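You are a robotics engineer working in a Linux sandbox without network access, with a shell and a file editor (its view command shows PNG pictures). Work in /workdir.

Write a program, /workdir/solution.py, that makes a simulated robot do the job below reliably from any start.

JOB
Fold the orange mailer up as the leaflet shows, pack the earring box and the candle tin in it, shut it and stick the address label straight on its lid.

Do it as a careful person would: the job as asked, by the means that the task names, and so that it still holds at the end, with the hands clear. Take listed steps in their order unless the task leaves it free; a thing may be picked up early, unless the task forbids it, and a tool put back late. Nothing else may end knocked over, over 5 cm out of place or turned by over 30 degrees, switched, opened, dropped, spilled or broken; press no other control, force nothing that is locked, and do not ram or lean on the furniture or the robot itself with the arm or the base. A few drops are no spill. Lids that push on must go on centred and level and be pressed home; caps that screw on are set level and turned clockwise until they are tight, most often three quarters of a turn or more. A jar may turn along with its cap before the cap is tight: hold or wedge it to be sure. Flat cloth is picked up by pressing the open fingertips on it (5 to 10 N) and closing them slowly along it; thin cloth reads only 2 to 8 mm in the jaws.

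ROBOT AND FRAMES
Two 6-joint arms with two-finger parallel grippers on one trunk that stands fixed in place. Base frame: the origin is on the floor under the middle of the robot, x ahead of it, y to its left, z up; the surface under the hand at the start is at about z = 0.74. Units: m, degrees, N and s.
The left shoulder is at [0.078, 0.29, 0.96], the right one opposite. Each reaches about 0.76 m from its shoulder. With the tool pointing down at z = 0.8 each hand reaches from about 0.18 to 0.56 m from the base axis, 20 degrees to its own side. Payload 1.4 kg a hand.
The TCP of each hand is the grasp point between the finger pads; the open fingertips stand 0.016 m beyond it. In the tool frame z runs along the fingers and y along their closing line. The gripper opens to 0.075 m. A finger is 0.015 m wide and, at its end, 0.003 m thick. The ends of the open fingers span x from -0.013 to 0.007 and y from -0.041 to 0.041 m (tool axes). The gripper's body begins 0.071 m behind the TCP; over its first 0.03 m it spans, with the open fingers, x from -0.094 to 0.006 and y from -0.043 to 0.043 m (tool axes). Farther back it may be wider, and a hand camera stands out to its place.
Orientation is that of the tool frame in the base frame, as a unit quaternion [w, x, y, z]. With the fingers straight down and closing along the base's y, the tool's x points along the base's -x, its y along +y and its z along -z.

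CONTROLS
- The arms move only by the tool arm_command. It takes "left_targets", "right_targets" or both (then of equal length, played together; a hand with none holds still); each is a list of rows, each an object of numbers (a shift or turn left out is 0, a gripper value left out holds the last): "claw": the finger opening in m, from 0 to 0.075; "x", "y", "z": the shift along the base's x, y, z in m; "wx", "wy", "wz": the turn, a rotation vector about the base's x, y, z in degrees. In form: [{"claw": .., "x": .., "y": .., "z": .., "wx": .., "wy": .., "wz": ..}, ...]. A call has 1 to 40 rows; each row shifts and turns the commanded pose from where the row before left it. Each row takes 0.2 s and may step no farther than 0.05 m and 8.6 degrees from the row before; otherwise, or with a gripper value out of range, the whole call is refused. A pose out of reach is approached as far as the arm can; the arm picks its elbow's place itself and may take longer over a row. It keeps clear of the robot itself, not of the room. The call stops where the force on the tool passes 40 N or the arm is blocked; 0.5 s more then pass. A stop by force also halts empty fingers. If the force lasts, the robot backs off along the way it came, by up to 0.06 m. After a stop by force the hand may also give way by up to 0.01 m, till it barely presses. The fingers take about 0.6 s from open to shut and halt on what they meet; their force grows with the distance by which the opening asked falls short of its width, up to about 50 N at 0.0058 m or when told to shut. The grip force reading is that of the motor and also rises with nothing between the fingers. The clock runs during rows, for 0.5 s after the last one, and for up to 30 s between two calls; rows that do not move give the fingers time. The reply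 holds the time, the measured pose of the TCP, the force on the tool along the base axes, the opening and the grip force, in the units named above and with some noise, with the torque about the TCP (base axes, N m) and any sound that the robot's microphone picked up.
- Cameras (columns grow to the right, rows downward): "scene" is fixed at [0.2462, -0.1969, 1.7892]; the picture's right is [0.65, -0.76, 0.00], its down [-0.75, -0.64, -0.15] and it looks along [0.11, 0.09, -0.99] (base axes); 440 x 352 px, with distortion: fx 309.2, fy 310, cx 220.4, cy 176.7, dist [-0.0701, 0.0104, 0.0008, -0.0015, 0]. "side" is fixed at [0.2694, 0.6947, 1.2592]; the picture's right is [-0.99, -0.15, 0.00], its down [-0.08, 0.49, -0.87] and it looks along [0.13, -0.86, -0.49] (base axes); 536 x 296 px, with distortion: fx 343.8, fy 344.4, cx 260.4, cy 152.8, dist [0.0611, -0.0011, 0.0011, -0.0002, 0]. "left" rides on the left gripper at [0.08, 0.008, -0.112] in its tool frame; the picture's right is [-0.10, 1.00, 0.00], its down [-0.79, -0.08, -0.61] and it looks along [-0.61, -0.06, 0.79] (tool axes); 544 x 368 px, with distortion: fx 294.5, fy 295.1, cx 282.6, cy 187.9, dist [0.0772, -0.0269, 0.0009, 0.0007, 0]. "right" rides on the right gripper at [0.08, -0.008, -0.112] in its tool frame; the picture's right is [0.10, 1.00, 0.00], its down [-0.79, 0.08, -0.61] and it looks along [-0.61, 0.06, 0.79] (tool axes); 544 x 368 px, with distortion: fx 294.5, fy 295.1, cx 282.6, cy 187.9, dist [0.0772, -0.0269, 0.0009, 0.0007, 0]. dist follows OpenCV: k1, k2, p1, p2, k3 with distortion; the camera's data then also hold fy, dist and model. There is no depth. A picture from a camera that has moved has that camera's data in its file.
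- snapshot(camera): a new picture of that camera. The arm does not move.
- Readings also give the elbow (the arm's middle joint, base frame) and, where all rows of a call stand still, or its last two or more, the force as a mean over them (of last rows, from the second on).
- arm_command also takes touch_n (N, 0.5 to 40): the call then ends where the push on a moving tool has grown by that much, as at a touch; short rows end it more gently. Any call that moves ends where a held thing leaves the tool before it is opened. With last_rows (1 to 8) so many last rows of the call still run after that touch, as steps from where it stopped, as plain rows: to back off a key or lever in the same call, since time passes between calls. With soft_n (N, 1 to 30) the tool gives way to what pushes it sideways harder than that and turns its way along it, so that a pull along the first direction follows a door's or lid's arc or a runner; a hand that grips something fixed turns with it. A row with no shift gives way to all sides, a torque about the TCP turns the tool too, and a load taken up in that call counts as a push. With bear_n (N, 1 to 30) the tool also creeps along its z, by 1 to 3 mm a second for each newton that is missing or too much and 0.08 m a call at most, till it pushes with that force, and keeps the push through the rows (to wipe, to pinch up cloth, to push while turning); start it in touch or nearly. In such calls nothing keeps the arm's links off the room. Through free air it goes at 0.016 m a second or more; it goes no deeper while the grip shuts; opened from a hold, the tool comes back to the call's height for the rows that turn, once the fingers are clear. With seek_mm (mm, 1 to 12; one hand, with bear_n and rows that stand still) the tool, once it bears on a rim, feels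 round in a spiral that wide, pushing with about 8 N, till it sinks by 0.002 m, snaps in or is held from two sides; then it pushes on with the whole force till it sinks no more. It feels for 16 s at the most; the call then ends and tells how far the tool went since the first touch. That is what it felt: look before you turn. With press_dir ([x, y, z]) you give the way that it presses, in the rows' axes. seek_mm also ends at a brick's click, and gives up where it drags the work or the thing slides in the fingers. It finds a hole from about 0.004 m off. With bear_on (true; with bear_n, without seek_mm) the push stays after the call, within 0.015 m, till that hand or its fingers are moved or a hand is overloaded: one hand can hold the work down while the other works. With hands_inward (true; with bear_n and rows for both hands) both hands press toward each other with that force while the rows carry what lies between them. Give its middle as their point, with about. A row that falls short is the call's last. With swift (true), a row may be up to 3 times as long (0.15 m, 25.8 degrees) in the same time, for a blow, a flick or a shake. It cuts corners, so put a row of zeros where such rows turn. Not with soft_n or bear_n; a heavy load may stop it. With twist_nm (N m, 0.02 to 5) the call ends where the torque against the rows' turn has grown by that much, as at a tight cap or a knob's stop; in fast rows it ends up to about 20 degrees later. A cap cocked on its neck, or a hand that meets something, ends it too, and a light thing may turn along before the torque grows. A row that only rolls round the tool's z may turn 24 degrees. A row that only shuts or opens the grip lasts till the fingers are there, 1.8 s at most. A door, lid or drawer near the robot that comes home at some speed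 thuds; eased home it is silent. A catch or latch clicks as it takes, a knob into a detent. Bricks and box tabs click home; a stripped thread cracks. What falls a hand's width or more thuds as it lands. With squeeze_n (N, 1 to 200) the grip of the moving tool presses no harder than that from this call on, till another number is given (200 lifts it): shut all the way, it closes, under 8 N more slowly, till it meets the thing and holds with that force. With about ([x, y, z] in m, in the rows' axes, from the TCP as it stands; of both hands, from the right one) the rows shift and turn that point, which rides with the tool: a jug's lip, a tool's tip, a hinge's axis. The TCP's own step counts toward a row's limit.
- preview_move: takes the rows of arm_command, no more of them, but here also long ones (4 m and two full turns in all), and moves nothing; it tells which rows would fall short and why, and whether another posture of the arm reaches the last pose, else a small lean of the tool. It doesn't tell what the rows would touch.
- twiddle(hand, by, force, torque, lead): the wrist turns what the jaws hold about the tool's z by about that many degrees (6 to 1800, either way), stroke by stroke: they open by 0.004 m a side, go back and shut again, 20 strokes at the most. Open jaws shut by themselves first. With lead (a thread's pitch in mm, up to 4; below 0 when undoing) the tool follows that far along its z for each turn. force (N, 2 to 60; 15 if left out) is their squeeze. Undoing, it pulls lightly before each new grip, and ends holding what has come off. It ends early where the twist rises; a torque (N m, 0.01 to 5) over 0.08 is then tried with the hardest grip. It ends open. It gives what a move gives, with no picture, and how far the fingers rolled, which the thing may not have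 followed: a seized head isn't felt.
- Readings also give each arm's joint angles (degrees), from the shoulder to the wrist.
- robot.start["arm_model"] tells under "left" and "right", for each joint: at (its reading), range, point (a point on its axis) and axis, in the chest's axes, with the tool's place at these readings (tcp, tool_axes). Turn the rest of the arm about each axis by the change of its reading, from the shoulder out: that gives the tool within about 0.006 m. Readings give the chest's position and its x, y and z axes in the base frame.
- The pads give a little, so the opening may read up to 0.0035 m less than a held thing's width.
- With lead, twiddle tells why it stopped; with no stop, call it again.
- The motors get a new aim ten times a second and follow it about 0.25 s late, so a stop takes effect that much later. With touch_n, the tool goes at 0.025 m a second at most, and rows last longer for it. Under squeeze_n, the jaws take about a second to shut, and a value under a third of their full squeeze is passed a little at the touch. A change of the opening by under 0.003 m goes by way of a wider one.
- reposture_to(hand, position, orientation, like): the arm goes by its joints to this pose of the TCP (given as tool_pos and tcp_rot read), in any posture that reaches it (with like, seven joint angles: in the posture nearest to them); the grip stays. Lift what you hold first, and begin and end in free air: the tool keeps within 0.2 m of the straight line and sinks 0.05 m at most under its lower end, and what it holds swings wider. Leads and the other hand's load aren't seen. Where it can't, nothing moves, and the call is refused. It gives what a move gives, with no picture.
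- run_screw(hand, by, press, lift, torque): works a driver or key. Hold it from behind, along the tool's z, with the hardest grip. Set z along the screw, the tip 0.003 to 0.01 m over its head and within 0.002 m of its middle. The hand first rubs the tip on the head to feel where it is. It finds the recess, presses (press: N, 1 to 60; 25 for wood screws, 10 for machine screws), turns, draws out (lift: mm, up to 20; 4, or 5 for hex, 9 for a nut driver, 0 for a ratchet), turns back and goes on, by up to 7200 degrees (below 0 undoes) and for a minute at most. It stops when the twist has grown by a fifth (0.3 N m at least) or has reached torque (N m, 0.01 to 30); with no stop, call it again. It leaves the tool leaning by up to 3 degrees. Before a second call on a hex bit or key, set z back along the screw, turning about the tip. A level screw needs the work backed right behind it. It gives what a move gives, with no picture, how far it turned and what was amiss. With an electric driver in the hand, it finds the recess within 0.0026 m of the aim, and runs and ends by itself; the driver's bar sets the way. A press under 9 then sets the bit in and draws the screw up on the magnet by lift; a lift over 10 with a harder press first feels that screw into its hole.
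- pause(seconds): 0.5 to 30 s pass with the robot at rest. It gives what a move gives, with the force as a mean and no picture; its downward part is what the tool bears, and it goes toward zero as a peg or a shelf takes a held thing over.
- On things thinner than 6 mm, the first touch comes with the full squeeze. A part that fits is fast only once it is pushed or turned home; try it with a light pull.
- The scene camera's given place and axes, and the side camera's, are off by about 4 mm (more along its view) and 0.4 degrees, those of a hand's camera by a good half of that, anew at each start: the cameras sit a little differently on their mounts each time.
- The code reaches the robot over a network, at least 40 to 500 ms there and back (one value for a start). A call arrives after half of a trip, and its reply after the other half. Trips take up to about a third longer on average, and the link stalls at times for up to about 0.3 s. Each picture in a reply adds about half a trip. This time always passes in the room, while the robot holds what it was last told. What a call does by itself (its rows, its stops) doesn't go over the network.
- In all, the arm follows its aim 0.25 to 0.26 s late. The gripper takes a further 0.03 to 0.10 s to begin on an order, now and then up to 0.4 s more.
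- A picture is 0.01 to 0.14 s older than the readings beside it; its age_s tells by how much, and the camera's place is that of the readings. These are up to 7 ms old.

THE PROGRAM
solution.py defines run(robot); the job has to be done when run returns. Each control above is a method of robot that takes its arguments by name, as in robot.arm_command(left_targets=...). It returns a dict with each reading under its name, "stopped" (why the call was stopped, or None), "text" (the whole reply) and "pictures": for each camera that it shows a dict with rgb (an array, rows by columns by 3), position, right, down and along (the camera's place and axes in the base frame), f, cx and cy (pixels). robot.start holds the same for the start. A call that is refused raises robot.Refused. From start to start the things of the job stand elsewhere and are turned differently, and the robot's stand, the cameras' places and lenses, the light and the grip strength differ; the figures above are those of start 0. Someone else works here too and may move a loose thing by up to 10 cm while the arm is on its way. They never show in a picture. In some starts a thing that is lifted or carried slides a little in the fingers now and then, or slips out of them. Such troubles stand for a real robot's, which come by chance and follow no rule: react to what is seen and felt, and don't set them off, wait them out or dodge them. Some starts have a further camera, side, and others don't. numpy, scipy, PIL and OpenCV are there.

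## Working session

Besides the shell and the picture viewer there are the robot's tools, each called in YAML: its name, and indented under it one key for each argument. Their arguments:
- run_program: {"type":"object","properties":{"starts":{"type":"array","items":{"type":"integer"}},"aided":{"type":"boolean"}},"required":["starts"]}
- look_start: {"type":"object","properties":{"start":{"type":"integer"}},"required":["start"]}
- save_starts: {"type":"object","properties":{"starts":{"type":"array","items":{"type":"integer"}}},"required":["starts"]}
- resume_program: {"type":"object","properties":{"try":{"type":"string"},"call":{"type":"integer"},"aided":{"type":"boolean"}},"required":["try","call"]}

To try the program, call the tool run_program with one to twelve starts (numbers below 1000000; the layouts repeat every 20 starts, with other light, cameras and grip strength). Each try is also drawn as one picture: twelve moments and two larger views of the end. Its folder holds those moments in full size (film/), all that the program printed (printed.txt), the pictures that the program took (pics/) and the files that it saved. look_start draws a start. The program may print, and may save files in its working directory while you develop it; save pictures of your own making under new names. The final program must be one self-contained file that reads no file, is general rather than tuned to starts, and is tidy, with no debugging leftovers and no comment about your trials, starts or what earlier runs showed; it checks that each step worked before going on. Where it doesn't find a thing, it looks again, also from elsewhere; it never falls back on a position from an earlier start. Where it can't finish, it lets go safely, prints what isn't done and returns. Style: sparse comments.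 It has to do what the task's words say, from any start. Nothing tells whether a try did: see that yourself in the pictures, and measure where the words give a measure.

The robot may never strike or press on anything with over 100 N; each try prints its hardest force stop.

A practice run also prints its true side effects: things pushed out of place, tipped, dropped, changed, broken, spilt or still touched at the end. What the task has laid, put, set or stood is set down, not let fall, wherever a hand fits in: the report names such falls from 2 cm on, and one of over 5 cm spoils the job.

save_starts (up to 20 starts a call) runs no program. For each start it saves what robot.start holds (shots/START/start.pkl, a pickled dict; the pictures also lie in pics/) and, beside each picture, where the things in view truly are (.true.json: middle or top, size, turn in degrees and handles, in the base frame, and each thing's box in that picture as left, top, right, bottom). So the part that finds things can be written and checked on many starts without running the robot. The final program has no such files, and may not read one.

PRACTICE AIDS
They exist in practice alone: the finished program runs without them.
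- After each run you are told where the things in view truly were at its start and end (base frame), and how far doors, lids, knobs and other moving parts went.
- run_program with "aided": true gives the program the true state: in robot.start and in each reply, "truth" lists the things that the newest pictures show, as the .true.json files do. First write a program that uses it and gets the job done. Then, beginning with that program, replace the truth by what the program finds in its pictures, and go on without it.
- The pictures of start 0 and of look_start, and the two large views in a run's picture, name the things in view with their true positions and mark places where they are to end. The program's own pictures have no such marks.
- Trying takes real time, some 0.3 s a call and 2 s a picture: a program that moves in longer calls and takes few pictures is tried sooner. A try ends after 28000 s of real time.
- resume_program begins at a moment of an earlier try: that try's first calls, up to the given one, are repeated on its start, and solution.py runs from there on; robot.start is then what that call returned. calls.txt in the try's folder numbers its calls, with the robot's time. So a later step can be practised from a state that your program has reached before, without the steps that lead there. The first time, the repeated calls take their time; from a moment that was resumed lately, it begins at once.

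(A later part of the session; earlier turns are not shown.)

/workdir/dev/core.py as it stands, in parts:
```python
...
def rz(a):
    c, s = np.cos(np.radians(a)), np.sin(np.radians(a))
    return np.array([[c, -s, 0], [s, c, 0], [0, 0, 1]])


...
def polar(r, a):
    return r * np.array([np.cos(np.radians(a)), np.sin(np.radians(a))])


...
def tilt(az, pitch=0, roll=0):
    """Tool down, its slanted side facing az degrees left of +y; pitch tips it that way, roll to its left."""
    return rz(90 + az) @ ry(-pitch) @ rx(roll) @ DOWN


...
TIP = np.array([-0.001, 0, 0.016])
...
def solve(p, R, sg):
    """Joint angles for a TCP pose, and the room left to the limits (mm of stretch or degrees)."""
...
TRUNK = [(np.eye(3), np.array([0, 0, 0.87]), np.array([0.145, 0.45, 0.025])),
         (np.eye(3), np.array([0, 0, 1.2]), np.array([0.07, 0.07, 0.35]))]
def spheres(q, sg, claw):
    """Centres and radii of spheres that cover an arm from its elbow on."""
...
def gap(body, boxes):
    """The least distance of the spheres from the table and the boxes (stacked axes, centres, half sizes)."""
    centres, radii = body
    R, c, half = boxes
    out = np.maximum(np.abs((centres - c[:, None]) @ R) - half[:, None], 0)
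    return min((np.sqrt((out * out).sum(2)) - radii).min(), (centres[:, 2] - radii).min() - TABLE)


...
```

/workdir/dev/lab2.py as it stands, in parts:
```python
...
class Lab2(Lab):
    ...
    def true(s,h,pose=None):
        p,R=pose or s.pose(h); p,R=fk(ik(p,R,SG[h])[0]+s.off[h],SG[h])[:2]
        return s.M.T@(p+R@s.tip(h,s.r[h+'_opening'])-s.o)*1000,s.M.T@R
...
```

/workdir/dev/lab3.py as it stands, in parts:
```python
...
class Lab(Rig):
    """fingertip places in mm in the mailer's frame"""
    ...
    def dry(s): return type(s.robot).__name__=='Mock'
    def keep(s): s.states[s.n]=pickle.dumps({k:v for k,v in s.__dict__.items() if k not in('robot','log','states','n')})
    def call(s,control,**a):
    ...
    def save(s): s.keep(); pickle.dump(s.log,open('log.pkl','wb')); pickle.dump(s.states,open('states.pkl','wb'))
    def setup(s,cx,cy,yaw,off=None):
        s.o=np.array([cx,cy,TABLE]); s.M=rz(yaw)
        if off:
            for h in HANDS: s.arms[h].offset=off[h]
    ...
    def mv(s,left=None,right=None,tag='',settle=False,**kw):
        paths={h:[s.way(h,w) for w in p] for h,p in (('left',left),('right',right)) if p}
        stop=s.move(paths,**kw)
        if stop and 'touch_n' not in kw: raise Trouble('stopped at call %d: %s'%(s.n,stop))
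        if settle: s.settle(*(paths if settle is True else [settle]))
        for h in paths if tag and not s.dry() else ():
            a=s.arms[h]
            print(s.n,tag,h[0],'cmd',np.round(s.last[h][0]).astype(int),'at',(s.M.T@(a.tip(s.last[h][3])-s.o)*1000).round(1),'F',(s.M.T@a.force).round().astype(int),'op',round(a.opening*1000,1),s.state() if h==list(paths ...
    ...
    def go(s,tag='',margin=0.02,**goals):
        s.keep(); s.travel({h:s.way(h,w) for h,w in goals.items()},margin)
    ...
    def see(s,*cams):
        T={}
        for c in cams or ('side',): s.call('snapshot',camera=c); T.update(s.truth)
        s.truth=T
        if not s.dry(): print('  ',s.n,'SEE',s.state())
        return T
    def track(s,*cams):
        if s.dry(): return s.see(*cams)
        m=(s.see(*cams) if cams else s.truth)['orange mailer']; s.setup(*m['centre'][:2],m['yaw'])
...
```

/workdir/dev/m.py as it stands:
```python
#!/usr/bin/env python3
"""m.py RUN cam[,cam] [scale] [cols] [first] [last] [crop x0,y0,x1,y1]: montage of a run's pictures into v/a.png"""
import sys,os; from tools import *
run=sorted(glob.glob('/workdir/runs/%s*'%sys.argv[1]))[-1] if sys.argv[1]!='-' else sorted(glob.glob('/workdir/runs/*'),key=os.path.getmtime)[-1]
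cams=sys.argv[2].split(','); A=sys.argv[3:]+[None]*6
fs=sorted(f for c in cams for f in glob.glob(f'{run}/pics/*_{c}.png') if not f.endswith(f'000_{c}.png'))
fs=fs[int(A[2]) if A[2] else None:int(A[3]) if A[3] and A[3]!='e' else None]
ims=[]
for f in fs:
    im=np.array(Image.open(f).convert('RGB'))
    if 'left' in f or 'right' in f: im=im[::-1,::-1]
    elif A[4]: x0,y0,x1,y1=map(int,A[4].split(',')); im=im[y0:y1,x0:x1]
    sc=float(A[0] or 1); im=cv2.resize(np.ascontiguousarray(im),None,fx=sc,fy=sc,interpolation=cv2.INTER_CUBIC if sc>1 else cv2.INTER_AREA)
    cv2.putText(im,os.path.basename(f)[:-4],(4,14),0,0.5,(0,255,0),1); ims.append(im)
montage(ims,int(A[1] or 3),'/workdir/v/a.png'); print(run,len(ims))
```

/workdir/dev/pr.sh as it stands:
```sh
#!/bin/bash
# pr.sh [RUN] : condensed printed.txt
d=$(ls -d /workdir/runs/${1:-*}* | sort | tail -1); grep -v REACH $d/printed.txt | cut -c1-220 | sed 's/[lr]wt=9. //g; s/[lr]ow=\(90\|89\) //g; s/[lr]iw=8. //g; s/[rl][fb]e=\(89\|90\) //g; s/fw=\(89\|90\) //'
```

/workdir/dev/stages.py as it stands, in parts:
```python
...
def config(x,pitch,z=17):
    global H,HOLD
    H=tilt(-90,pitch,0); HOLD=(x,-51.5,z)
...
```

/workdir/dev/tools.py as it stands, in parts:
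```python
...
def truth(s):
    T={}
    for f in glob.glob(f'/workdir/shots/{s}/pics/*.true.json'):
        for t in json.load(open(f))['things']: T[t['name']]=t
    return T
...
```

resume_program:
  try: "049_start17"
  call: 290
  aided: true

```text
start 17: the program ran to its end; ended at 613 s after 46 calls; force stops 0; side effects: none; picture: runs/050_start17/film.png
truly, at the start (base frame, m): orange mailer middle [0.376, -0.01, 0.741], turned -97.0 degrees; earring box middle [0.351, 0.301, 0.748], turned -130.0 degrees; orange mailer inside top [0.38, -0.011, 0.743], turned -97.0 degrees; candle tin middle [0.451, 0.268, 0.748], turned -139.0 degrees; address label middle [0.388, -0.325, 0.815], turned -88.0 degrees; orange mailer right front ear middle [0.285, -0.102, 0.741], turned to -0.0 degrees (shut 90.0, open 0.0); orange mailer front wall middle [0.296, 0.0, 0.741], turned to 0.0 degrees (shut 90.0, open 0.0); orange mailer right outer wall middle [0.362, -0.122, 0.741], turned to -0.0 degrees (shut 90.0, open 0.0); orange mailer right wall top middle [0.358, -0.154, 0.741], turned to -0.0 degrees (shut 90.0, open 0.0); orange mailer right inner wall middle [0.354, -0.185, 0.741], turned to -0.0 degrees (shut 90.0, open 0.0); orange mailer left inner wall middle [0.398, 0.165, 0.741], turned to -0.0 degrees (shut 90.0, open 0.0); orange mailer left wall top middle [0.394, 0.134, 0.741], turned to -0.0 degrees (shut 90.0, open 0.0); orange mailer left front ear middle [0.31, 0.101, 0.741], turned to -0.0 degrees (shut 90.0, open 0.0); orange mailer left outer wall middle [0.39, 0.102, 0.741], turned to -0.0 degrees (shut 90.0, open 0.0); orange mailer right back ear middle [0.442, -0.121, 0.741], turned to 0.0 degrees (shut 90.0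, open 0.0); orange mailer back wall middle [0.456, -0.02, 0.741], turned to -0.0 degrees (shut 90.0, open 0.0)
truly, at the end (base frame, m): orange mailer middle [0.389, 0.007, 0.741], turned -79.0 degrees; earring box middle [0.353, 0.376, 0.748], turned -129.0 degrees; address label middle [0.388, -0.325, 0.815], turned -88.0 degrees; orange mailer lid middle [0.394, 0.008, 0.797], turned to 95.6 degrees (shut 90.0, open 0.0); orange mailer left wall top middle [0.374, 0.086, 0.799], turned to 91.7 degrees (shut 90.0, open 0.0); orange mailer tuck flap middle [0.343, -0.002, 0.769], turned to 83.3 degrees (shut 90.0, open 0.0); orange mailer front wall middle [0.336, -0.003, 0.77], turned to 83.8 degrees (shut 90.0, open 0.0); orange mailer left inner wall middle [0.375, 0.082, 0.771], turned to 87.5 degrees (shut 90.0, open 0.0); orange mailer left outer wall middle [0.374, 0.089, 0.771], turned to 89.5 degrees (shut 90.0, open 0.0); orange mailer right wall top middle [0.405, -0.072, 0.8], turned to 90.2 degrees (shut 90.0, open 0.0); orange mailer back wall middle [0.442, 0.017, 0.771], turned to 87.0 degrees (shut 90.0, open 0.0); orange mailer right lid wing middle [0.407, -0.058, 0.777], turned to 102.7 degrees (shut 90.0, open 0.0); orange mailer right front ear middle [0.373, -0.078, 0.771], turned to 89.4 degrees (shut 90.0, open 0.0); orange mailer right inner wall middle [0.404, -0.068, 0.771], turned to 89.1 degrees (shut 90.0, open 0.0); orange mailer right outer wall middle [0.405, -0.075, 0.771], turned to 89.5 degrees (shut 90.0, open 0.0); label feeder middle [0.433, -0.323, 0.777], turned -88.0 degrees
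truly, parts that move: orange mailer right front ear turns from 90 (shut) to 0 (open) degrees: -0 at the start, -0 to 89.4 on the way, 89.4 at the end; orange mailer front wall turns from 90 (shut) to 0 (open) degrees: 0 at the start, 0 to 90.9 on the way, 83.8 at the end; orange mailer right outer wall turns from 90 (shut) to 0 (open) degrees: -0 at the start, -0 to 89.5 on the way, 89.5 at the end; orange mailer right wall top turns from 90 (shut) to 0 (open) degrees: -0 at the start, -0 to 90.7 on the way, 90.2 at the end; orange mailer right inner wall turns from 90 (shut) to 0 (open) degrees: -0 at the start, -0 to 89.1 on the way, 89.1 at the end; orange mailer left inner wall turns from 90 (shut) to 0 (open) degrees: -0 at the start, -0 to 87.5 on the way, 87.5 at the end; orange mailer left wall top turns from 90 (shut) to 0 (open) degrees: -0 at the start, -0 to 93.2 on the way, 91.7 at the end; orange mailer left front ear turns from 90 (shut) to 0 (open) degrees: -0 at the start, -0 to -0 on the way, -0 at the end
 rwt=90 tf=69
320 over l cmd [-15  74 162] at [-14.8  74.5 161.3] F [0 3 6] op 26.2 | [2 1 2] y+0 t0 bw=84 liw=87 lliwi=95 low=90 lwt=93 rfe=89 riw=89 rliwi=103 row=90 rwt=90 tf=100
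321 in l cmd [-15  68 142] at [-15.1  74.7 154.7] F [-2  3 12] op 26.2 | [2 1 6] y+0 t6 bw=84 liw=87 lliwi=95 low=90 lwt=93 li=10 rfe=89 riw=89 rliwi=103 row=90 rwt=90 tf=116
323 12 l cmd [-15  43 132] at [-18.4  12.6 111.5] F [0 0 7] op 26.6 | [2 7 1] y-2 t0 bw=85 fw=90 liw=87 lliwi=95 low=90 lwt=92 li=52 rfe=89 riw=89 rliwi=103 rwt=90 tf=116
324 25 l cmd [-15  27 127] at [-18.2   7.4 106.6] F [1 1 3] op 26.9 | [2 7 1] y-2 t0 bw=85 fw=90 liw=87 lliwi=95 low=90 lwt=92 li=57 rfe=89 riw=89 rliwi=103 rwt=90 tf=114
325 40 l cmd [-15  11 117] at [-18.1  -3.2  98.4] F [3 2 3] op 26.6 | [2 7 1] y-2 t0 bw=86 fw=90 liw=87 lliwi=95 low=90 lwt=92 li=66 rfe=89 riw=89 rliwi=103 rwt=90 tf=107
326 52 l cmd [-15   0 106] at [-20.1  -9.7  89. ] F [1 1 1] op 26.2 | [ 0 11  1] y-2 t0 bw=87 fw=89 liw=87 lliwi=95 low=90 lwt=92 li=74 rfe=89 riw=89 rliwi=103 rwt=90 tf=99
327 60 l cmd [-15  -6  97] at [-20.3 -13.4  82. ] F [ 0 -1  3] op 26.2 | [ 0 11  1] y-2 t0 bw=87 fw=89 liw=87 lliwi=95 low=90 lwt=92 li=79 rfe=89 riw=89 rliwi=103 rwt=90 tf=96
328 68 l cmd [-15 -11  88] at [-20.4 -16.7  75.2] F [-2 -1  5] op 25.9 | [ 0 11  1] y-2 t0 bw=87 fw=89 liw=87 lliwi=95 low=90 lwt=92 li=84 rfe=89 riw=89 rliwi=103 rwt=90 tf=93
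329 open l cmd [-15 -12  86] at [-18.4  -7.4  81.3] F [0 0 2] op 49.9 | [0 2 1] y+2 t0 bw=87 fw=84 liw=87 lliwi=95 low=90 lwt=92 li=76 rfe=89 riw=89 rliwi=103 rwt=90 tf=94
330 80 l cmd [-15 -15  73] at [-16.   -7.2  66.8] F [-1 -1  3] op 55.6 | [-1 -6  1] y+3 t0 bw=87 fw=84 liw=87 lliwi=95 low=90 lwt=92 li=88 rfe=89 riw=89 rliwi=103 rwt=90 tf=89
331 88 l cmd [-15 -17  63] at [-14.9  -7.2  60.8] F [-3 -2  8] op 55.7 | [-1 -7  1] y+4 t0 bw=87 fw=84 liw=88 lliwi=95 low=90 lwt=92 li=96 rfe=89 riw=89 rliwi=103 rwt=90 tf=83
332 91 l cmd [-15 -17  59] at [-15.   -6.7  60.6] F [-4 -3 13] op 55.5 | [-1 -7  1] y+4 t0 bw=87 fw=84 liw=88 lliwi=95 low=90 lwt=92 li=96 rfe=89 riw=89 rliwi=103 rwt=90 tf=83
| [ 0 -7  1] y+4 t0 bw=87 fw=84 liw=88 lliwi=95 low=90 lwt=92 li=96 rfe=89 riw=89 rliwi=103 rwt=90 tf=83
334 off l cmd [-15 -25 120] at [-14.5 -26.3 111.9] F [ 0  1 -2] op 55.9 | [ 0 -8  1] y+4 t0 bw=87 fw=84 liw=88 lliwi=95 low=90 lwt=92 li=96 rfe=89 riw=89 rliwi=103 rwt=90 tf=83
   336 SEE | [ 0 -8  1] y+4 t0 bw=87 fw=84 liw=88 lliwi=95 low=90 lwt=92 li=96 rfe=89 riw=89 rliwi=103 row=90 rwt=90 tf=83
```

```bash
cd /workdir; dev/pr.sh | head -22
```

```text
296 pinch r cmd [ 45 -52  29] at [ 44.5 -49.8  28.3] F [-1  2  0] op 2.3 | [0 4 2] y+0 t0 bw=88 rliwi=103 tf=69
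303 20 l cmd [-103   50  104] at [-98.8  37.4  99.1] F [-1  4 -1] op 2.2 | [0 4 2] y+0 t1 lliwi=30 rliwi=103 rwt=90
304 50 l cmd [-100   33  104] at [-93.9  22.9 100.3] F [-2  3 -2] op 2.2 | [0 3 2] y+1 t1 fw=91 lliwi=58 rliwi=103 rwt=90
305 80 l cmd [-85  15 107] at [-78.7  12.6 110.6] F [-2  2 -2] op 2.2 | [0 3 2] y+0 t1 fw=91 lliwi=89 li=2 rwt=90
306 110 l cmd [-62  18 107] at [-56.2  19.1 114. ] F [-3 -1  1] op 2.3 | [0 3 1] y+0 t0 lliwi=124 li=-2 tf=69
307 140 l cmd [-44  31 107] at [-41.6  38.3 115.3] F [-4 -3  1] op 2.3 | [0 3 1] y+0 t0 lliwi=152 li=-4 tf=69
308 160 l cmd [-36  43 107] at [-35.6  52.9 116.1] F [-2 -3  2] op 2.3 | [1 3 1] y+0 t0 bw=84 lliwi=160 li=-4 tf=69
| [1 4 1] y+0 t0 bw=84 lliwi=159 li=-4 tf=69
310 rest l cmd [-135  -25  130] at [-132.8  -20.7  135. ] F [ 1  2 -1] op 2.3 | [1 4 1] y+0 t0 bw=84 lliwi=95 rliwi=103 rwt=90
312 off r cmd [ 86 -58  85] at [ 87.4 -59.1  83.8] F [ 0  0 -2] op 30.0 | [1 4 1] y+0 t0 lliwi=95 rliwi=103 rwt=90
   315 SEE | [1 4 1] y+0 t0 lliwi=95 rliwi=103 tf=69
320 over l cmd [-15  74 162] at [-14.8  74.5 161.3] F [0 3 6] op 26.2 | [2 1 2] y+0 t0 bw=84 lliwi=95 rliwi=103 tf=100
321 in l cmd [-15  68 142] at [-15.1  74.7 154.7] F [-2  3 12] op 26.2 | [2 1 6] y+0 t6 bw=84 lliwi=95 li=10 rliwi=103 tf=116
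323 12 l cmd [-15  43 132] at [-18.4  12.6 111.5] F [0 0 7] op 26.6 | [2 7 1] y-2 t0 bw=85 lliwi=95 li=52 rliwi=103 tf=116
324 25 l cmd [-15  27 127] at [-18.2   7.4 106.6] F [1 1 3] op 26.9 | [2 7 1] y-2 t0 bw=85 lliwi=95 li=57 rliwi=103 tf=114
325 40 l cmd [-15  11 117] at [-18.1  -3.2  98.4] F [3 2 3] op 26.6 | [2 7 1] y-2 t0 bw=86 lliwi=95 li=66 rliwi=103 tf=107
326 52 l cmd [-15   0 106] at [-20.1  -9.7  89. ] F [1 1 1] op 26.2 | [ 0 11  1] y-2 t0 bw=87 lliwi=95 li=74 rliwi=103 tf=99
327 60 l cmd [-15  -6  97] at [-20.3 -13.4  82. ] F [ 0 -1  3] op 26.2 | [ 0 11  1] y-2 t0 bw=87 lliwi=95 li=79 rliwi=103 tf=96
328 68 l cmd [-15 -11  88] at [-20.4 -16.7  75.2] F [-2 -1  5] op 25.9 | [ 0 11  1] y-2 t0 bw=87 lliwi=95 li=84 rliwi=103 tf=93
329 open l cmd [-15 -12  86] at [-18.4  -7.4  81.3] F [0 0 2] op 49.9 | [0 2 1] y+2 t0 bw=87 fw=84 lliwi=95 li=76 rliwi=103 tf=94
330 80 l cmd [-15 -15  73] at [-16.   -7.2  66.8] F [-1 -1  3] op 55.6 | [-1 -6  1] y+3 t0 bw=87 fw=84 lliwi=95 li=88 rliwi=103 tf=89
331 88 l cmd [-15 -17  63] at [-14.9  -7.2  60.8] F [-3 -2  8] op 55.7 | [-1 -7  1] y+4 t0 bw=87 fw=84 lliwi=95 li=96 rliwi=103 tf=83
```

View /workdir/runs/050_start17/film.png

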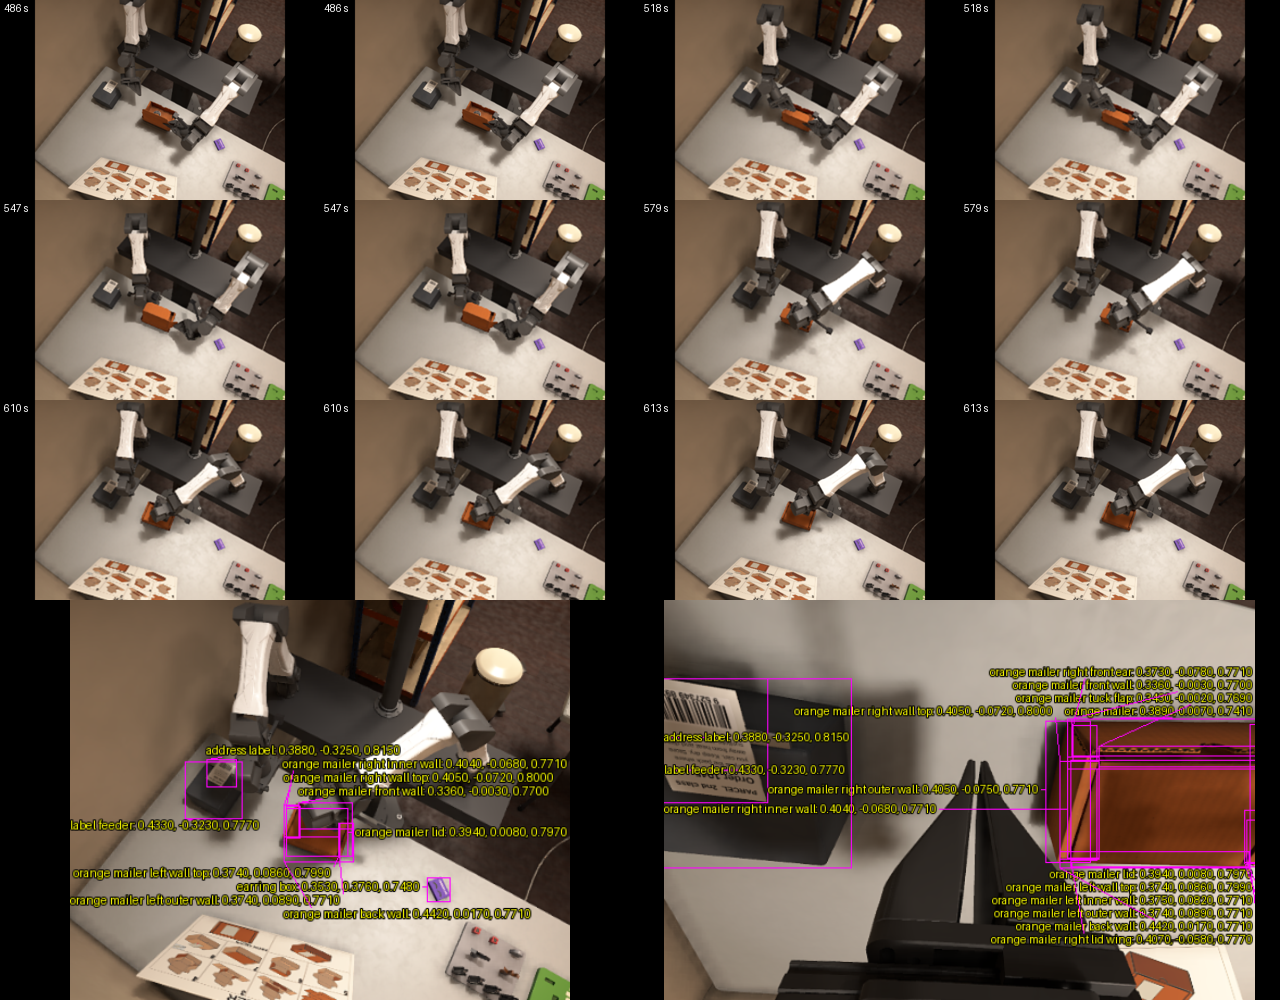

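```bash
cd /workdir
python - <<'E'
import json,glob,pickle
for s in (17,0,3,5):
    for f in glob.glob(f'/workdir/shots/{s}/pics/*scene*.true.json'):
        T=json.load(open(f)); T=T if isinstance(T,list) else T.get('things',T)
        for t in T:
            if 'label' in t['name']: print(s,t)
E
ls shots/17 shots/17/pics; sed -n 1,60p dev/tools.py
```

```text
17 {'name': 'address label', 'centre': [0.388, -0.325, 0.815], 'size': [0.056, 0.076, 0.0], 'yaw': -88.0, 'tilt': 0, 'foot_top_z': [0.815, 0.816], 'box': [120, 140, 146, 164]}
0 {'name': 'address label', 'centre': [0.456, -0.447, 0.815], 'size': [0.056, 0.076, 0.0], 'yaw': -67.0, 'tilt': 0, 'foot_top_z': [0.815, 0.816], 'box': [309, 207, 333, 236]}
3 {'name': 'address label', 'centre': [0.501, -0.37, 0.815], 'size': [0.056, 0.076, 0.0], 'yaw': -57.0, 'tilt': 0, 'foot_top_z': [0.815, 0.816], 'box': [299, 126, 325, 151]}
5 {'name': 'address label', 'centre': [0.332, -0.368, 0.815], 'size': [0.056, 0.076, 0.0], 'yaw': -114.0, 'tilt': 0, 'foot_top_z': [0.815, 0.816], 'box': [320, 167, 344, 197]}
shots/17:
pics
start.pkl

shots/17/pics:
000_left.json
000_left.png
000_left.true.json
000_right.json
000_right.png
000_right.true.json
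000_scene.json
000_scene.png
000_scene.true.json
000_side.json
000_side.png
000_side.true.json
import numpy as np, cv2, json, pickle, glob
from PIL import Image
def loadpic(path):
    c=json.load(open(path.replace('.png','.json')))
    for k in ('position','right','down','along','dist'): c[k]=np.array(c[k],float)
    c['rgb']=np.array(Image.open(path).convert('RGB'))
    return c
def project(c,P):
    P=np.asarray(P,float); d=P-c['position']
    z=d@c['along']; x=d@c['right']/z; y=d@c['down']/z
    k1,k2,p1,p2,k3=c['dist']; r2=x*x+y*y
    g=1+r2*(k1+r2*(k2+r2*k3))
    u=x*g+2*p1*x*y+p2*(r2+2*x*x); v=y*g+p1*(r2+2*y*y)+2*p2*x*y
    bad=(z<0.01)|(r2>2.0)
    return np.stack([np.where(bad,-1e3,u*c['f']+c['cx']),np.where(bad,-1e3,v*c['fy']+c['cy'])],-1)
def topview(c,z=0.742,x0=0.1,x1=0.95,y0=-0.6,y1=0.6,res=0.001):
    xs=np.arange(x1,x0,-res); ys=np.arange(y1,y0,-res)
    X,Y=np.meshgrid(xs,ys,indexing='ij')
    uv=project(c,np.stack([X,Y,np.full_like(X,z)],-1)).astype(np.float32)
    return cv2.remap(c['rgb'],uv[...,0],uv[...,1],cv2.INTER_CUBIC)
def truth(s):
    T={}
    for f in glob.glob(f'/workdir/shots/{s}/pics/*.true.json'):
        for t in json.load(open(f))['things']: T[t['name']]=t
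    return T
def montage(ims,cols,path,scale=1.0):
    ims=[cv2.resize(i,None,fx=scale,fy=scale,interpolation=cv2.INTER_CUBIC if scale>1 else cv2.INTER_AREA) if scale!=1 else i for i in ims]
    h=max(i.shape[0] for i in ims); w=max(i.shape[1] for i in ims)
    M=np.zeros((h*((len(ims)+cols-1)//cols),w*cols,3),np.uint8)
    for k,i in enumerate(ims):
        M[(k//cols)*h:(k//cols)*h+i.shape[0],(k%cols)*w:(k%cols)*w+i.shape[1]]=i
    Image.fromarray(M).save(path)
```

```bash
cd /workdir/dev; cat > d6.py <<'E'
from lab3 import *; from tools import truth
def flat(head,dip,cam):
    """tool pointing along heading, dipped, closing in the vertical plane; cam=+1: camera to the left of the heading"""
    z=np.r_[polar(np.cos(np.radians(dip)),head),-np.sin(np.radians(dip))]; x=cam*np.r_[polar(1,head+90),0]
    return np.c_[x,np.cross(z,x),z]
TB=[np.array(v) for v in zip(*TRUNK)]
def ok(tip,R,sg,claw=0.016):
    q,room=solve(tip-R@TIP,R,sg); B=spheres(q,sg,claw)
    return room>4 and gap((B[0][22:],B[1][22:]),TB)>0.005
if __name__=='__main__':
  for s in range(20):
    T=truth(s); l=T.get('address label'); f=T.get('label feeder')
    if not l: print(s,'no label'); continue
    c=np.array(l['centre']); M=rz(l['yaw']); tip=c+M@[0,-0.026,0]; out=[]
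    for rel in (0,-45,-90,45,90):
        best=[next((d for d in range(0,75,5) if ok(tip,flat(l['yaw']+90+rel,d,cam),-1)),99) for cam in (1,-1)]
        out.append('%d:%d/%d'%(rel,*best))
    print(s,c[:2],l['yaw'],' '.join(out),f and (f['size'],(M.T@(np.array(f['centre'])-c)).round(3)))
  for cx in (0.36,0.40,0.44,0.48):
    for cy in (-0.1,0,0.1):
      for yaw in (-90,-60,-30):
        tip=np.array([cx,cy,0.815])+rz(yaw)@[0.01,-0.026,0]
        print((cx,cy,yaw),[next((d for d in range(0,75,5) if ok(tip,flat(yaw+90,d,cam),-1)),99) for cam in (1,-1)],end=' ')
      print()
E
python d6.py
```

```text
0 [ 0.456 -0.447] -67.0 0:5/99 -45:25/25 -90:99/5 45:40/99 90:70/99 None
1 [ 0.574 -0.257] -78.0 0:15/20 -45:10/5 -90:99/99 45:0/5 90:99/99 None
2 [ 0.556 -0.298] -92.0 0:20/20 -45:10/5 -90:99/99 45:5/10 90:60/99 None
3 [ 0.501 -0.37 ] -57.0 0:5/99 -45:25/25 -90:10/5 45:40/99 90:99/99 None
4 [ 0.563 -0.369] -68.0 0:5/15 -45:20/15 -90:99/0 45:25/99 90:99/99 None
5 [ 0.332 -0.368] -114.0 0:55/50 -45:99/15 -90:20/30 45:40/99 90:30/15 None
6 [ 0.534 -0.235] -52.0 0:10/15 -45:20/15 -90:99/0 45:20/99 90:99/99 None
7 [ 0.435 -0.358] -76.0 0:20/30 -45:30/20 -90:99/10 45:10/99 90:55/99 None
8 [ 0.5   -0.362] -108.0 0:25/20 -45:99/5 -90:99/55 45:10/20 90:20/99 None
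9 [ 0.633 -0.391] -123.0 0:10/5 -45:99/99 -90:99/99 45:5/10 90:5/0 None
10 [ 0.562 -0.357] -62.0 0:5/15 -45:20/15 -90:5/0 45:55/99 90:99/99 None
11 [ 0.455 -0.201] -94.0 0:25/20 -45:99/10 -90:99/55 45:15/25 90:10/99 None
12 [ 0.485 -0.417] -69.0 0:10/15 -45:25/20 -90:99/5 45:30/99 90:99/99 None
13 [ 0.59  -0.266] -105.0 0:15/10 -45:99/5 -90:99/99 45:10/15 90:10/99 None
14 [ 0.583 -0.211] -74.0 0:15/15 -45:10/5 -90:99/99 45:0/5 90:99/99 None
15 [ 0.414 -0.314] -91.0 0:35/40 -45:99/10 -90:99/25 45:5/99 90:30/99 None
16 [ 0.298 -0.234] -129.0 0:99/55 -45:20/35 -90:45/45 45:60/50 90:55/99 None
17 [ 0.388 -0.325] -88.0 0:40/45 -45:99/10 -90:99/20 45:10/99 90:30/99 None
18 [ 0.524 -0.39 ] -97.0 0:20/20 -45:15/5 -90:99/40 45:5/99 90:60/99 None
19 [ 0.467 -0.214] -97.0 0:25/20 -45:99/10 -90:99/60 45:15/25 90:10/99 None
(0.36, -0.1, -90) [99, 40] (0.36, -0.1, -60) [35, 40] (0.36, -0.1, -30) [15, 25] 
(0.36, 0, -90) [99, 40] (0.36, 0, -60) [30, 35] (0.36, 0, -30) [20, 30] 
(0.36, 0.1, -90) [99, 40] (0.36, 0.1, -60) [30, 35] (0.36, 0.1, -30) [15, 25] 
(0.4, -0.1, -90) [99, 25] (0.4, -0.1, -60) [30, 30] (0.4, -0.1, -30) [15, 20] 
(0.4, 0, -90) [99, 25] (0.4, 0, -60) [25, 30] (0.4, 0, -30) [15, 20] 
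(0.4, 0.1, -90) [99, 20] (0.4, 0.1, -60) [15, 25] (0.4, 0.1, -30) [15, 15] 
(0.44, -0.1, -90) [25, 20] (0.44, -0.1, -60) [25, 25] (0.44, -0.1, -30) [10, 20] 
(0.44, 0, -90) [99, 10] (0.44, 0, -60) [20, 20] (0.44, 0, -30) [10, 20] 
(0.44, 0.1, -90) [10, 0] (0.44, 0.1, -60) [15, 10] (0.44, 0.1, -30) [10, 15] 
(0.48, -0.1, -90) [20, 15] (0.48, -0.1, -60) [20, 25] (0.48, -0.1, -30) [10, 15] 
(0.48, 0, -90) [10, 5] (0.48, 0, -60) [20, 15] (0.48, 0, -30) [10, 15] 
(0.48, 0.1, -90) [5, 0] (0.48, 0.1, -60) [10, 5] (0.48, 0.1, -30) [5, 10] 
```

```bash
cd /workdir; cat > solution.py <<'E'
import sys; sys.path.insert(0,'/workdir/dev')
from stages import *
from d6 import flat
def lab(L,*c):
    T=L.see(*c); t=T.get('address label'); print('   label',t and {k:v for k,v in t.items() if k not in('name','box')})
def run(robot):
    L=Lab(robot,'050',336)
    try:
        L.track('side'); box=(*L.o[:2],np.degrees(np.arctan2(L.M[1,0],L.M[0,0])))
        L.go(left=((-130,-20,170),tilt(-60,20,0),2,0))
        L.setup(0.388,-0.325,-88); L.assume={}; L.obstacles=lambda:TRUNK+[(np.eye(3),np.array([0.423,-0.323,0.778]),np.array([0.075,0.06,0.04])),(np.eye(3),np.array([0.39,0,0.77]),np.array([0.06,0.09,0.035]))]
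        L.go(right=((0,-20,150),tilt(0,0,0),20,0)); lab(L,'right')
        G=flat(90,48,-1)
        L.go(right=((0,-65,110),G,20,0)); L.mv(right=[((0,-50,76),N,N,N,N,80)],settle=True,tag='near'); lab(L,'right')
        L.mv(right=[((0,-26,74),N,N,N,N,40)],settle=True,tag='in'); lab(L,'right')
        L.mv(right=[((0,-26,74),N,0)],hold=4,tag='shut'); lab(L,'right')
        L.mv(right=[((0,-45,80),N,0,N,N,30)],tag='pull'); lab(L,'right')
        L.mv(right=[((0,-70,100),N,0,N,N,30)],tag='pull'); lab(L,'right')
        L.mv(right=[((0,-70,150),N,0,N,N,50)],tag='pull'); lab(L,'right','left','side')
    finally:
        L.__dict__.pop('obstacles',0); L.save()
E
sed -i "s/if k not in('robot','log','states','n')/if k not in('robot','log','states','n','obstacles')/" dev/lab3.py; cd dev; python dry.py | grep -v PALM
```

```text
   label {'centre': [0.388, -0.325, 0.815], 'size': [0.056, 0.076, 0.0], 'yaw': -88.0, 'tilt': 0, 'foot_top_z': [0.815, 0.816]}
line 14 PRINTER right 4
   label {'centre': [0.388, -0.325, 0.815], 'size': [0.056, 0.076, 0.0], 'yaw': -88.0, 'tilt': 0, 'foot_top_z': [0.815, 0.816]}
line 15 PRINTER right 5
   label {'centre': [0.388, -0.325, 0.815], 'size': [0.056, 0.076, 0.0], 'yaw': -88.0, 'tilt': 0, 'foot_top_z': [0.815, 0.816]}
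line 16 PRINTER right -4
   label {'centre': [0.388, -0.325, 0.815], 'size': [0.056, 0.076, 0.0], 'yaw': -88.0, 'tilt': 0, 'foot_top_z': [0.815, 0.816]}
line 17 PRINTER right -4
   label {'centre': [0.388, -0.325, 0.815], 'size': [0.056, 0.076, 0.0], 'yaw': -88.0, 'tilt': 0, 'foot_top_z': [0.815, 0.816]}
   label {'centre': [0.388, -0.325, 0.815], 'size': [0.056, 0.076, 0.0], 'yaw': -88.0, 'tilt': 0, 'foot_top_z': [0.815, 0.816]}
   label {'centre': [0.388, -0.325, 0.815], 'size': [0.056, 0.076, 0.0], 'yaw': -88.0, 'tilt': 0, 'foot_top_z': [0.815, 0.816]}
dry ok: 22 s robot, 0 s cpu
```

resume_program:
  try: "050_start17"
  call: 336
  aided: true

```text
start 17: the program ran to its end; ended at 636 s after 25 calls; force stops 0; side effects: order label is still touched; picture: runs/051_start17/film.png
truly, at the start (base frame, m): orange mailer middle [0.376, -0.01, 0.741], turned -97.0 degrees; earring box middle [0.351, 0.301, 0.748], turned -130.0 degrees; orange mailer inside top [0.38, -0.011, 0.743], turned -97.0 degrees; candle tin middle [0.451, 0.268, 0.748], turned -139.0 degrees; address label middle [0.388, -0.325, 0.815], turned -88.0 degrees; orange mailer right front ear middle [0.285, -0.102, 0.741], turned to -0.0 degrees (shut 90.0, open 0.0); orange mailer front wall middle [0.296, 0.0, 0.741], turned to 0.0 degrees (shut 90.0, open 0.0); orange mailer right outer wall middle [0.362, -0.122, 0.741], turned to -0.0 degrees (shut 90.0, open 0.0); orange mailer right wall top middle [0.358, -0.154, 0.741], turned to -0.0 degrees (shut 90.0, open 0.0); orange mailer right inner wall middle [0.354, -0.185, 0.741], turned to -0.0 degrees (shut 90.0, open 0.0); orange mailer left inner wall middle [0.398, 0.165, 0.741], turned to -0.0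 degrees (shut 90.0, open 0.0); orange mailer left wall top middle [0.394, 0.134, 0.741], turned to -0.0 degrees (shut 90.0, open 0.0); orange mailer left front ear middle [0.31, 0.101, 0.741], turned to -0.0 degrees (shut 90.0, open 0.0); orange mailer left outer wall middle [0.39, 0.102, 0.741], turned to -0.0 degrees (shut 90.0, open 0.0); orange mailer right back ear middle [0.442, -0.121, 0.741], turned to 0.0 degrees (shut 90.0, open 0.0); orange mailer back wall middle [0.456, -0.02, 0.741], turned to -0.0 degrees (shut 90.0, open 0.0)
truly, at the end (base frame, m): orange mailer middle [0.389, 0.007, 0.741], turned -79.0 degrees; earring box middle [0.353, 0.376, 0.748], turned -129.0 degrees; address label middle [0.337, -0.33, 0.878], turned -88.0 degrees; orange mailer left wall top middle [0.374, 0.086, 0.799], turned to 91.7 degrees (shut 90.0, open 0.0); orange mailer left front ear middle [0.343, 0.08, 0.771], turned to 89.4 degrees (shut 90.0, open 0.0); orange mailer left outer wall middle [0.374, 0.089, 0.771], turned to 89.5 degrees (shut 90.0, open 0.0); orange mailer left lid wing middle [0.381, 0.077, 0.776], turned to 94.8 degrees (shut 90.0, open 0.0); orange mailer left inner wall middle [0.375, 0.082, 0.771], turned to 87.5 degrees (shut 90.0, open 0.0); label feeder middle [0.433, -0.323, 0.777], turned -88.0 degrees; orange mailer lid middle [0.394, 0.008, 0.797], turned to 95.6 degrees (shut 90.0, open 0.0); orange mailer tuck flap middle [0.343, -0.002, 0.769], turned to 83.3 degrees (shut 90.0, open 0.0); orange mailer front wall middle [0.336, -0.003, 0.77], turned to 83.8 degrees (shut 90.0, open 0.0); orange mailer back wall middle [0.442, 0.017, 0.771], turned to 87.0 degrees (shut 90.0, open 0.0); orange mailer right wall top middle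 [0.405, -0.072, 0.8], turned to 90.2 degrees (shut 90.0, open 0.0); orange mailer right inner wall middle [0.404, -0.068, 0.771], turned to 89.1 degrees (shut 90.0, open 0.0); orange mailer right front ear middle [0.373, -0.078, 0.771], turned to 89.4 degrees (shut 90.0, open 0.0)
truly, parts that move: orange mailer right front ear turns from 90 (shut) to 0 (open) degrees: -0 at the start, -0 to 89.4 on the way, 89.4 at the end; orange mailer front wall turns from 90 (shut) to 0 (open) degrees: 0 at the start, 0 to 90.9 on the way, 83.8 at the end; orange mailer right outer wall turns from 90 (shut) to 0 (open) degrees: -0 at the start, -0 to 89.5 on the way, 89.5 at the end; orange mailer right wall top turns from 90 (shut) to 0 (open) degrees: -0 at the start, -0 to 90.7 on the way, 90.2 at the end; orange mailer right inner wall turns from 90 (shut) to 0 (open) degrees: -0 at the start, -0 to 89.1 on the way, 89.1 at the end; orange mailer left inner wall turns from 90 (shut) to 0 (open) degrees: -0 at the start, -0 to 87.5 on the way, 87.5 at the end; orange mailer left wall top turns from 90 (shut) to 0 (open) degrees: -0 at the start, -0 to 93.1 on the way, 91.7 at the end; orange mailer left front ear turns from 90 (shut) to 0 (open) degrees: -0 at the start, -0 to 89.5 on the way, 89.4 at the end
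]}
345 near r cmd [  0 -50  76] at [ -1.  -49.7  78.7] F [ 1  1 -2] op 19.6 | [-332   13    1] y+9 t0 bw=87 fw=84 lliwi=95 low=90 lwt=92 li=96 rfe=89 riw=89 rliwi=103 row=90 rwt=90 tf=83
   346 SEE | [-332   13    1] y+9 t0 bw=87 fw=84 lliwi=95 low=90 lwt=92 li=96 rfe=89 riw=89 row=90 rwt=90 tf=83
   label {'centre': [0.388, -0.325, 0.815], 'size': [0.056, 0.076, 0.0], 'yaw': -88.0, 'tilt': 0, 'foot_top_z': [0.815, 0.816]}
350 in r cmd [  0 -26  74] at [  0.4 -26.4  76.2] F [1 0 1] op 19.6 | [-332   13    1] y+9 t0 bw=87 fw=84 lliwi=95 low=90 lwt=92 li=96 rfe=89 riw=89 row=90 rwt=90 tf=83
   351 SEE | [-332   13    1] y+9 t0 bw=87 fw=84 lliwi=95 low=90 lwt=92 li=96 rfe=89 riw=89 row=90 rwt=90 tf=83
   label {'centre': [0.388, -0.325, 0.818], 'size': [0.056, 0.076, 0.0], 'yaw': -88.0, 'tilt': 0, 'foot_top_z': [0.815, 0.82]}
352 shut r cmd [  0 -26  74] at [  1.6 -19.3  86.1] F [ 0 -1  1] op 0.0 | [-332   13    1] y+9 t0 bw=87 fw=84 lliwi=95 low=90 lwt=92 li=96 rfe=89 riw=89 row=90 rwt=90 tf=83
   353 SEE | [-332   13    1] y+9 t0 bw=87 fw=84 lliwi=95 low=90 lwt=92 li=96 rfe=89 riw=89 row=90 rwt=90 tf=83
   label {'centre': [0.398, -0.325, 0.826], 'size': [0.056, 0.076, 0.0], 'yaw': -87.0, 'tilt': 8, 'foot_top_z': [0.815, 0.837]}
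354 pull r cmd [  0 -45  80] at [  1.7 -39.5  88.2] F [ 0  3 -3] op 0.0 | [-332   13    1] y+9 t0 bw=87 fw=84 lliwi=95 low=90 lwt=92 li=96 rfe=89 riw=89 row=90 rwt=90 tf=83
   355 SEE | [-332   13    1] y+9 t0 bw=87 fw=84 lliwi=95 low=90 lwt=92 li=96 rfe=89 riw=89 row=90 rwt=90 tf=83
   label {'centre': [0.378, -0.327, 0.827], 'size': [0.056, 0.076, 0.0], 'yaw': -88.0, 'tilt': 12, 'foot_top_z': [0.815, 0.839]}
356 pull r cmd [  0 -70 100] at [  2.8 -65.1 108.3] F [1 1 0] op 0.0 | [-332   13    1] y+9 t0 bw=87 fw=84 lliwi=95 low=90 lwt=92 li=96 rfe=89 riw=89 row=90 rwt=90 tf=83
   357 SEE | [-332   13    1] y+9 t0 bw=87 fw=84 lliwi=95 low=90 lwt=92 li=96 rfe=89 riw=89 row=90 rwt=90 tf=83
   label {'centre': [0.349, -0.329, 0.837], 'size': [0.056, 0.076, 0.0], 'yaw': -88.0, 'tilt': 33, 'foot_top_z': [0.815, 0.858]}
358 pull r cmd [  0 -70 150] at [  3.8 -70.4 157.1] F [ 0  0 -2] op 0.0 | [-332   13    1] y+9 t0 bw=87 fw=84 lliwi=95 low=90 lwt=92 li=96 rfe=89 riw=89 row=90 rwt=90 tf=83
   361 SEE | [-332   13    1] y+9 t0 bw=87 fw=84 lfe=89 liw=88 lliwi=95 low=90 lwt=92 li=96 rfe=89 riw=89 row=90 rwt=90 tf=83
   label {'centre': [0.337, -0.33, 0.878], 'size': [0.056, 0.076, 0.0], 'yaw': -88.0, 'tilt': 49, 'foot_top_z': [0.849, 0.906]}
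```

```bash
cd /workdir; python dev/m.py - right,left 1 3
```

```text
/workdir/runs/051_start17 9
```

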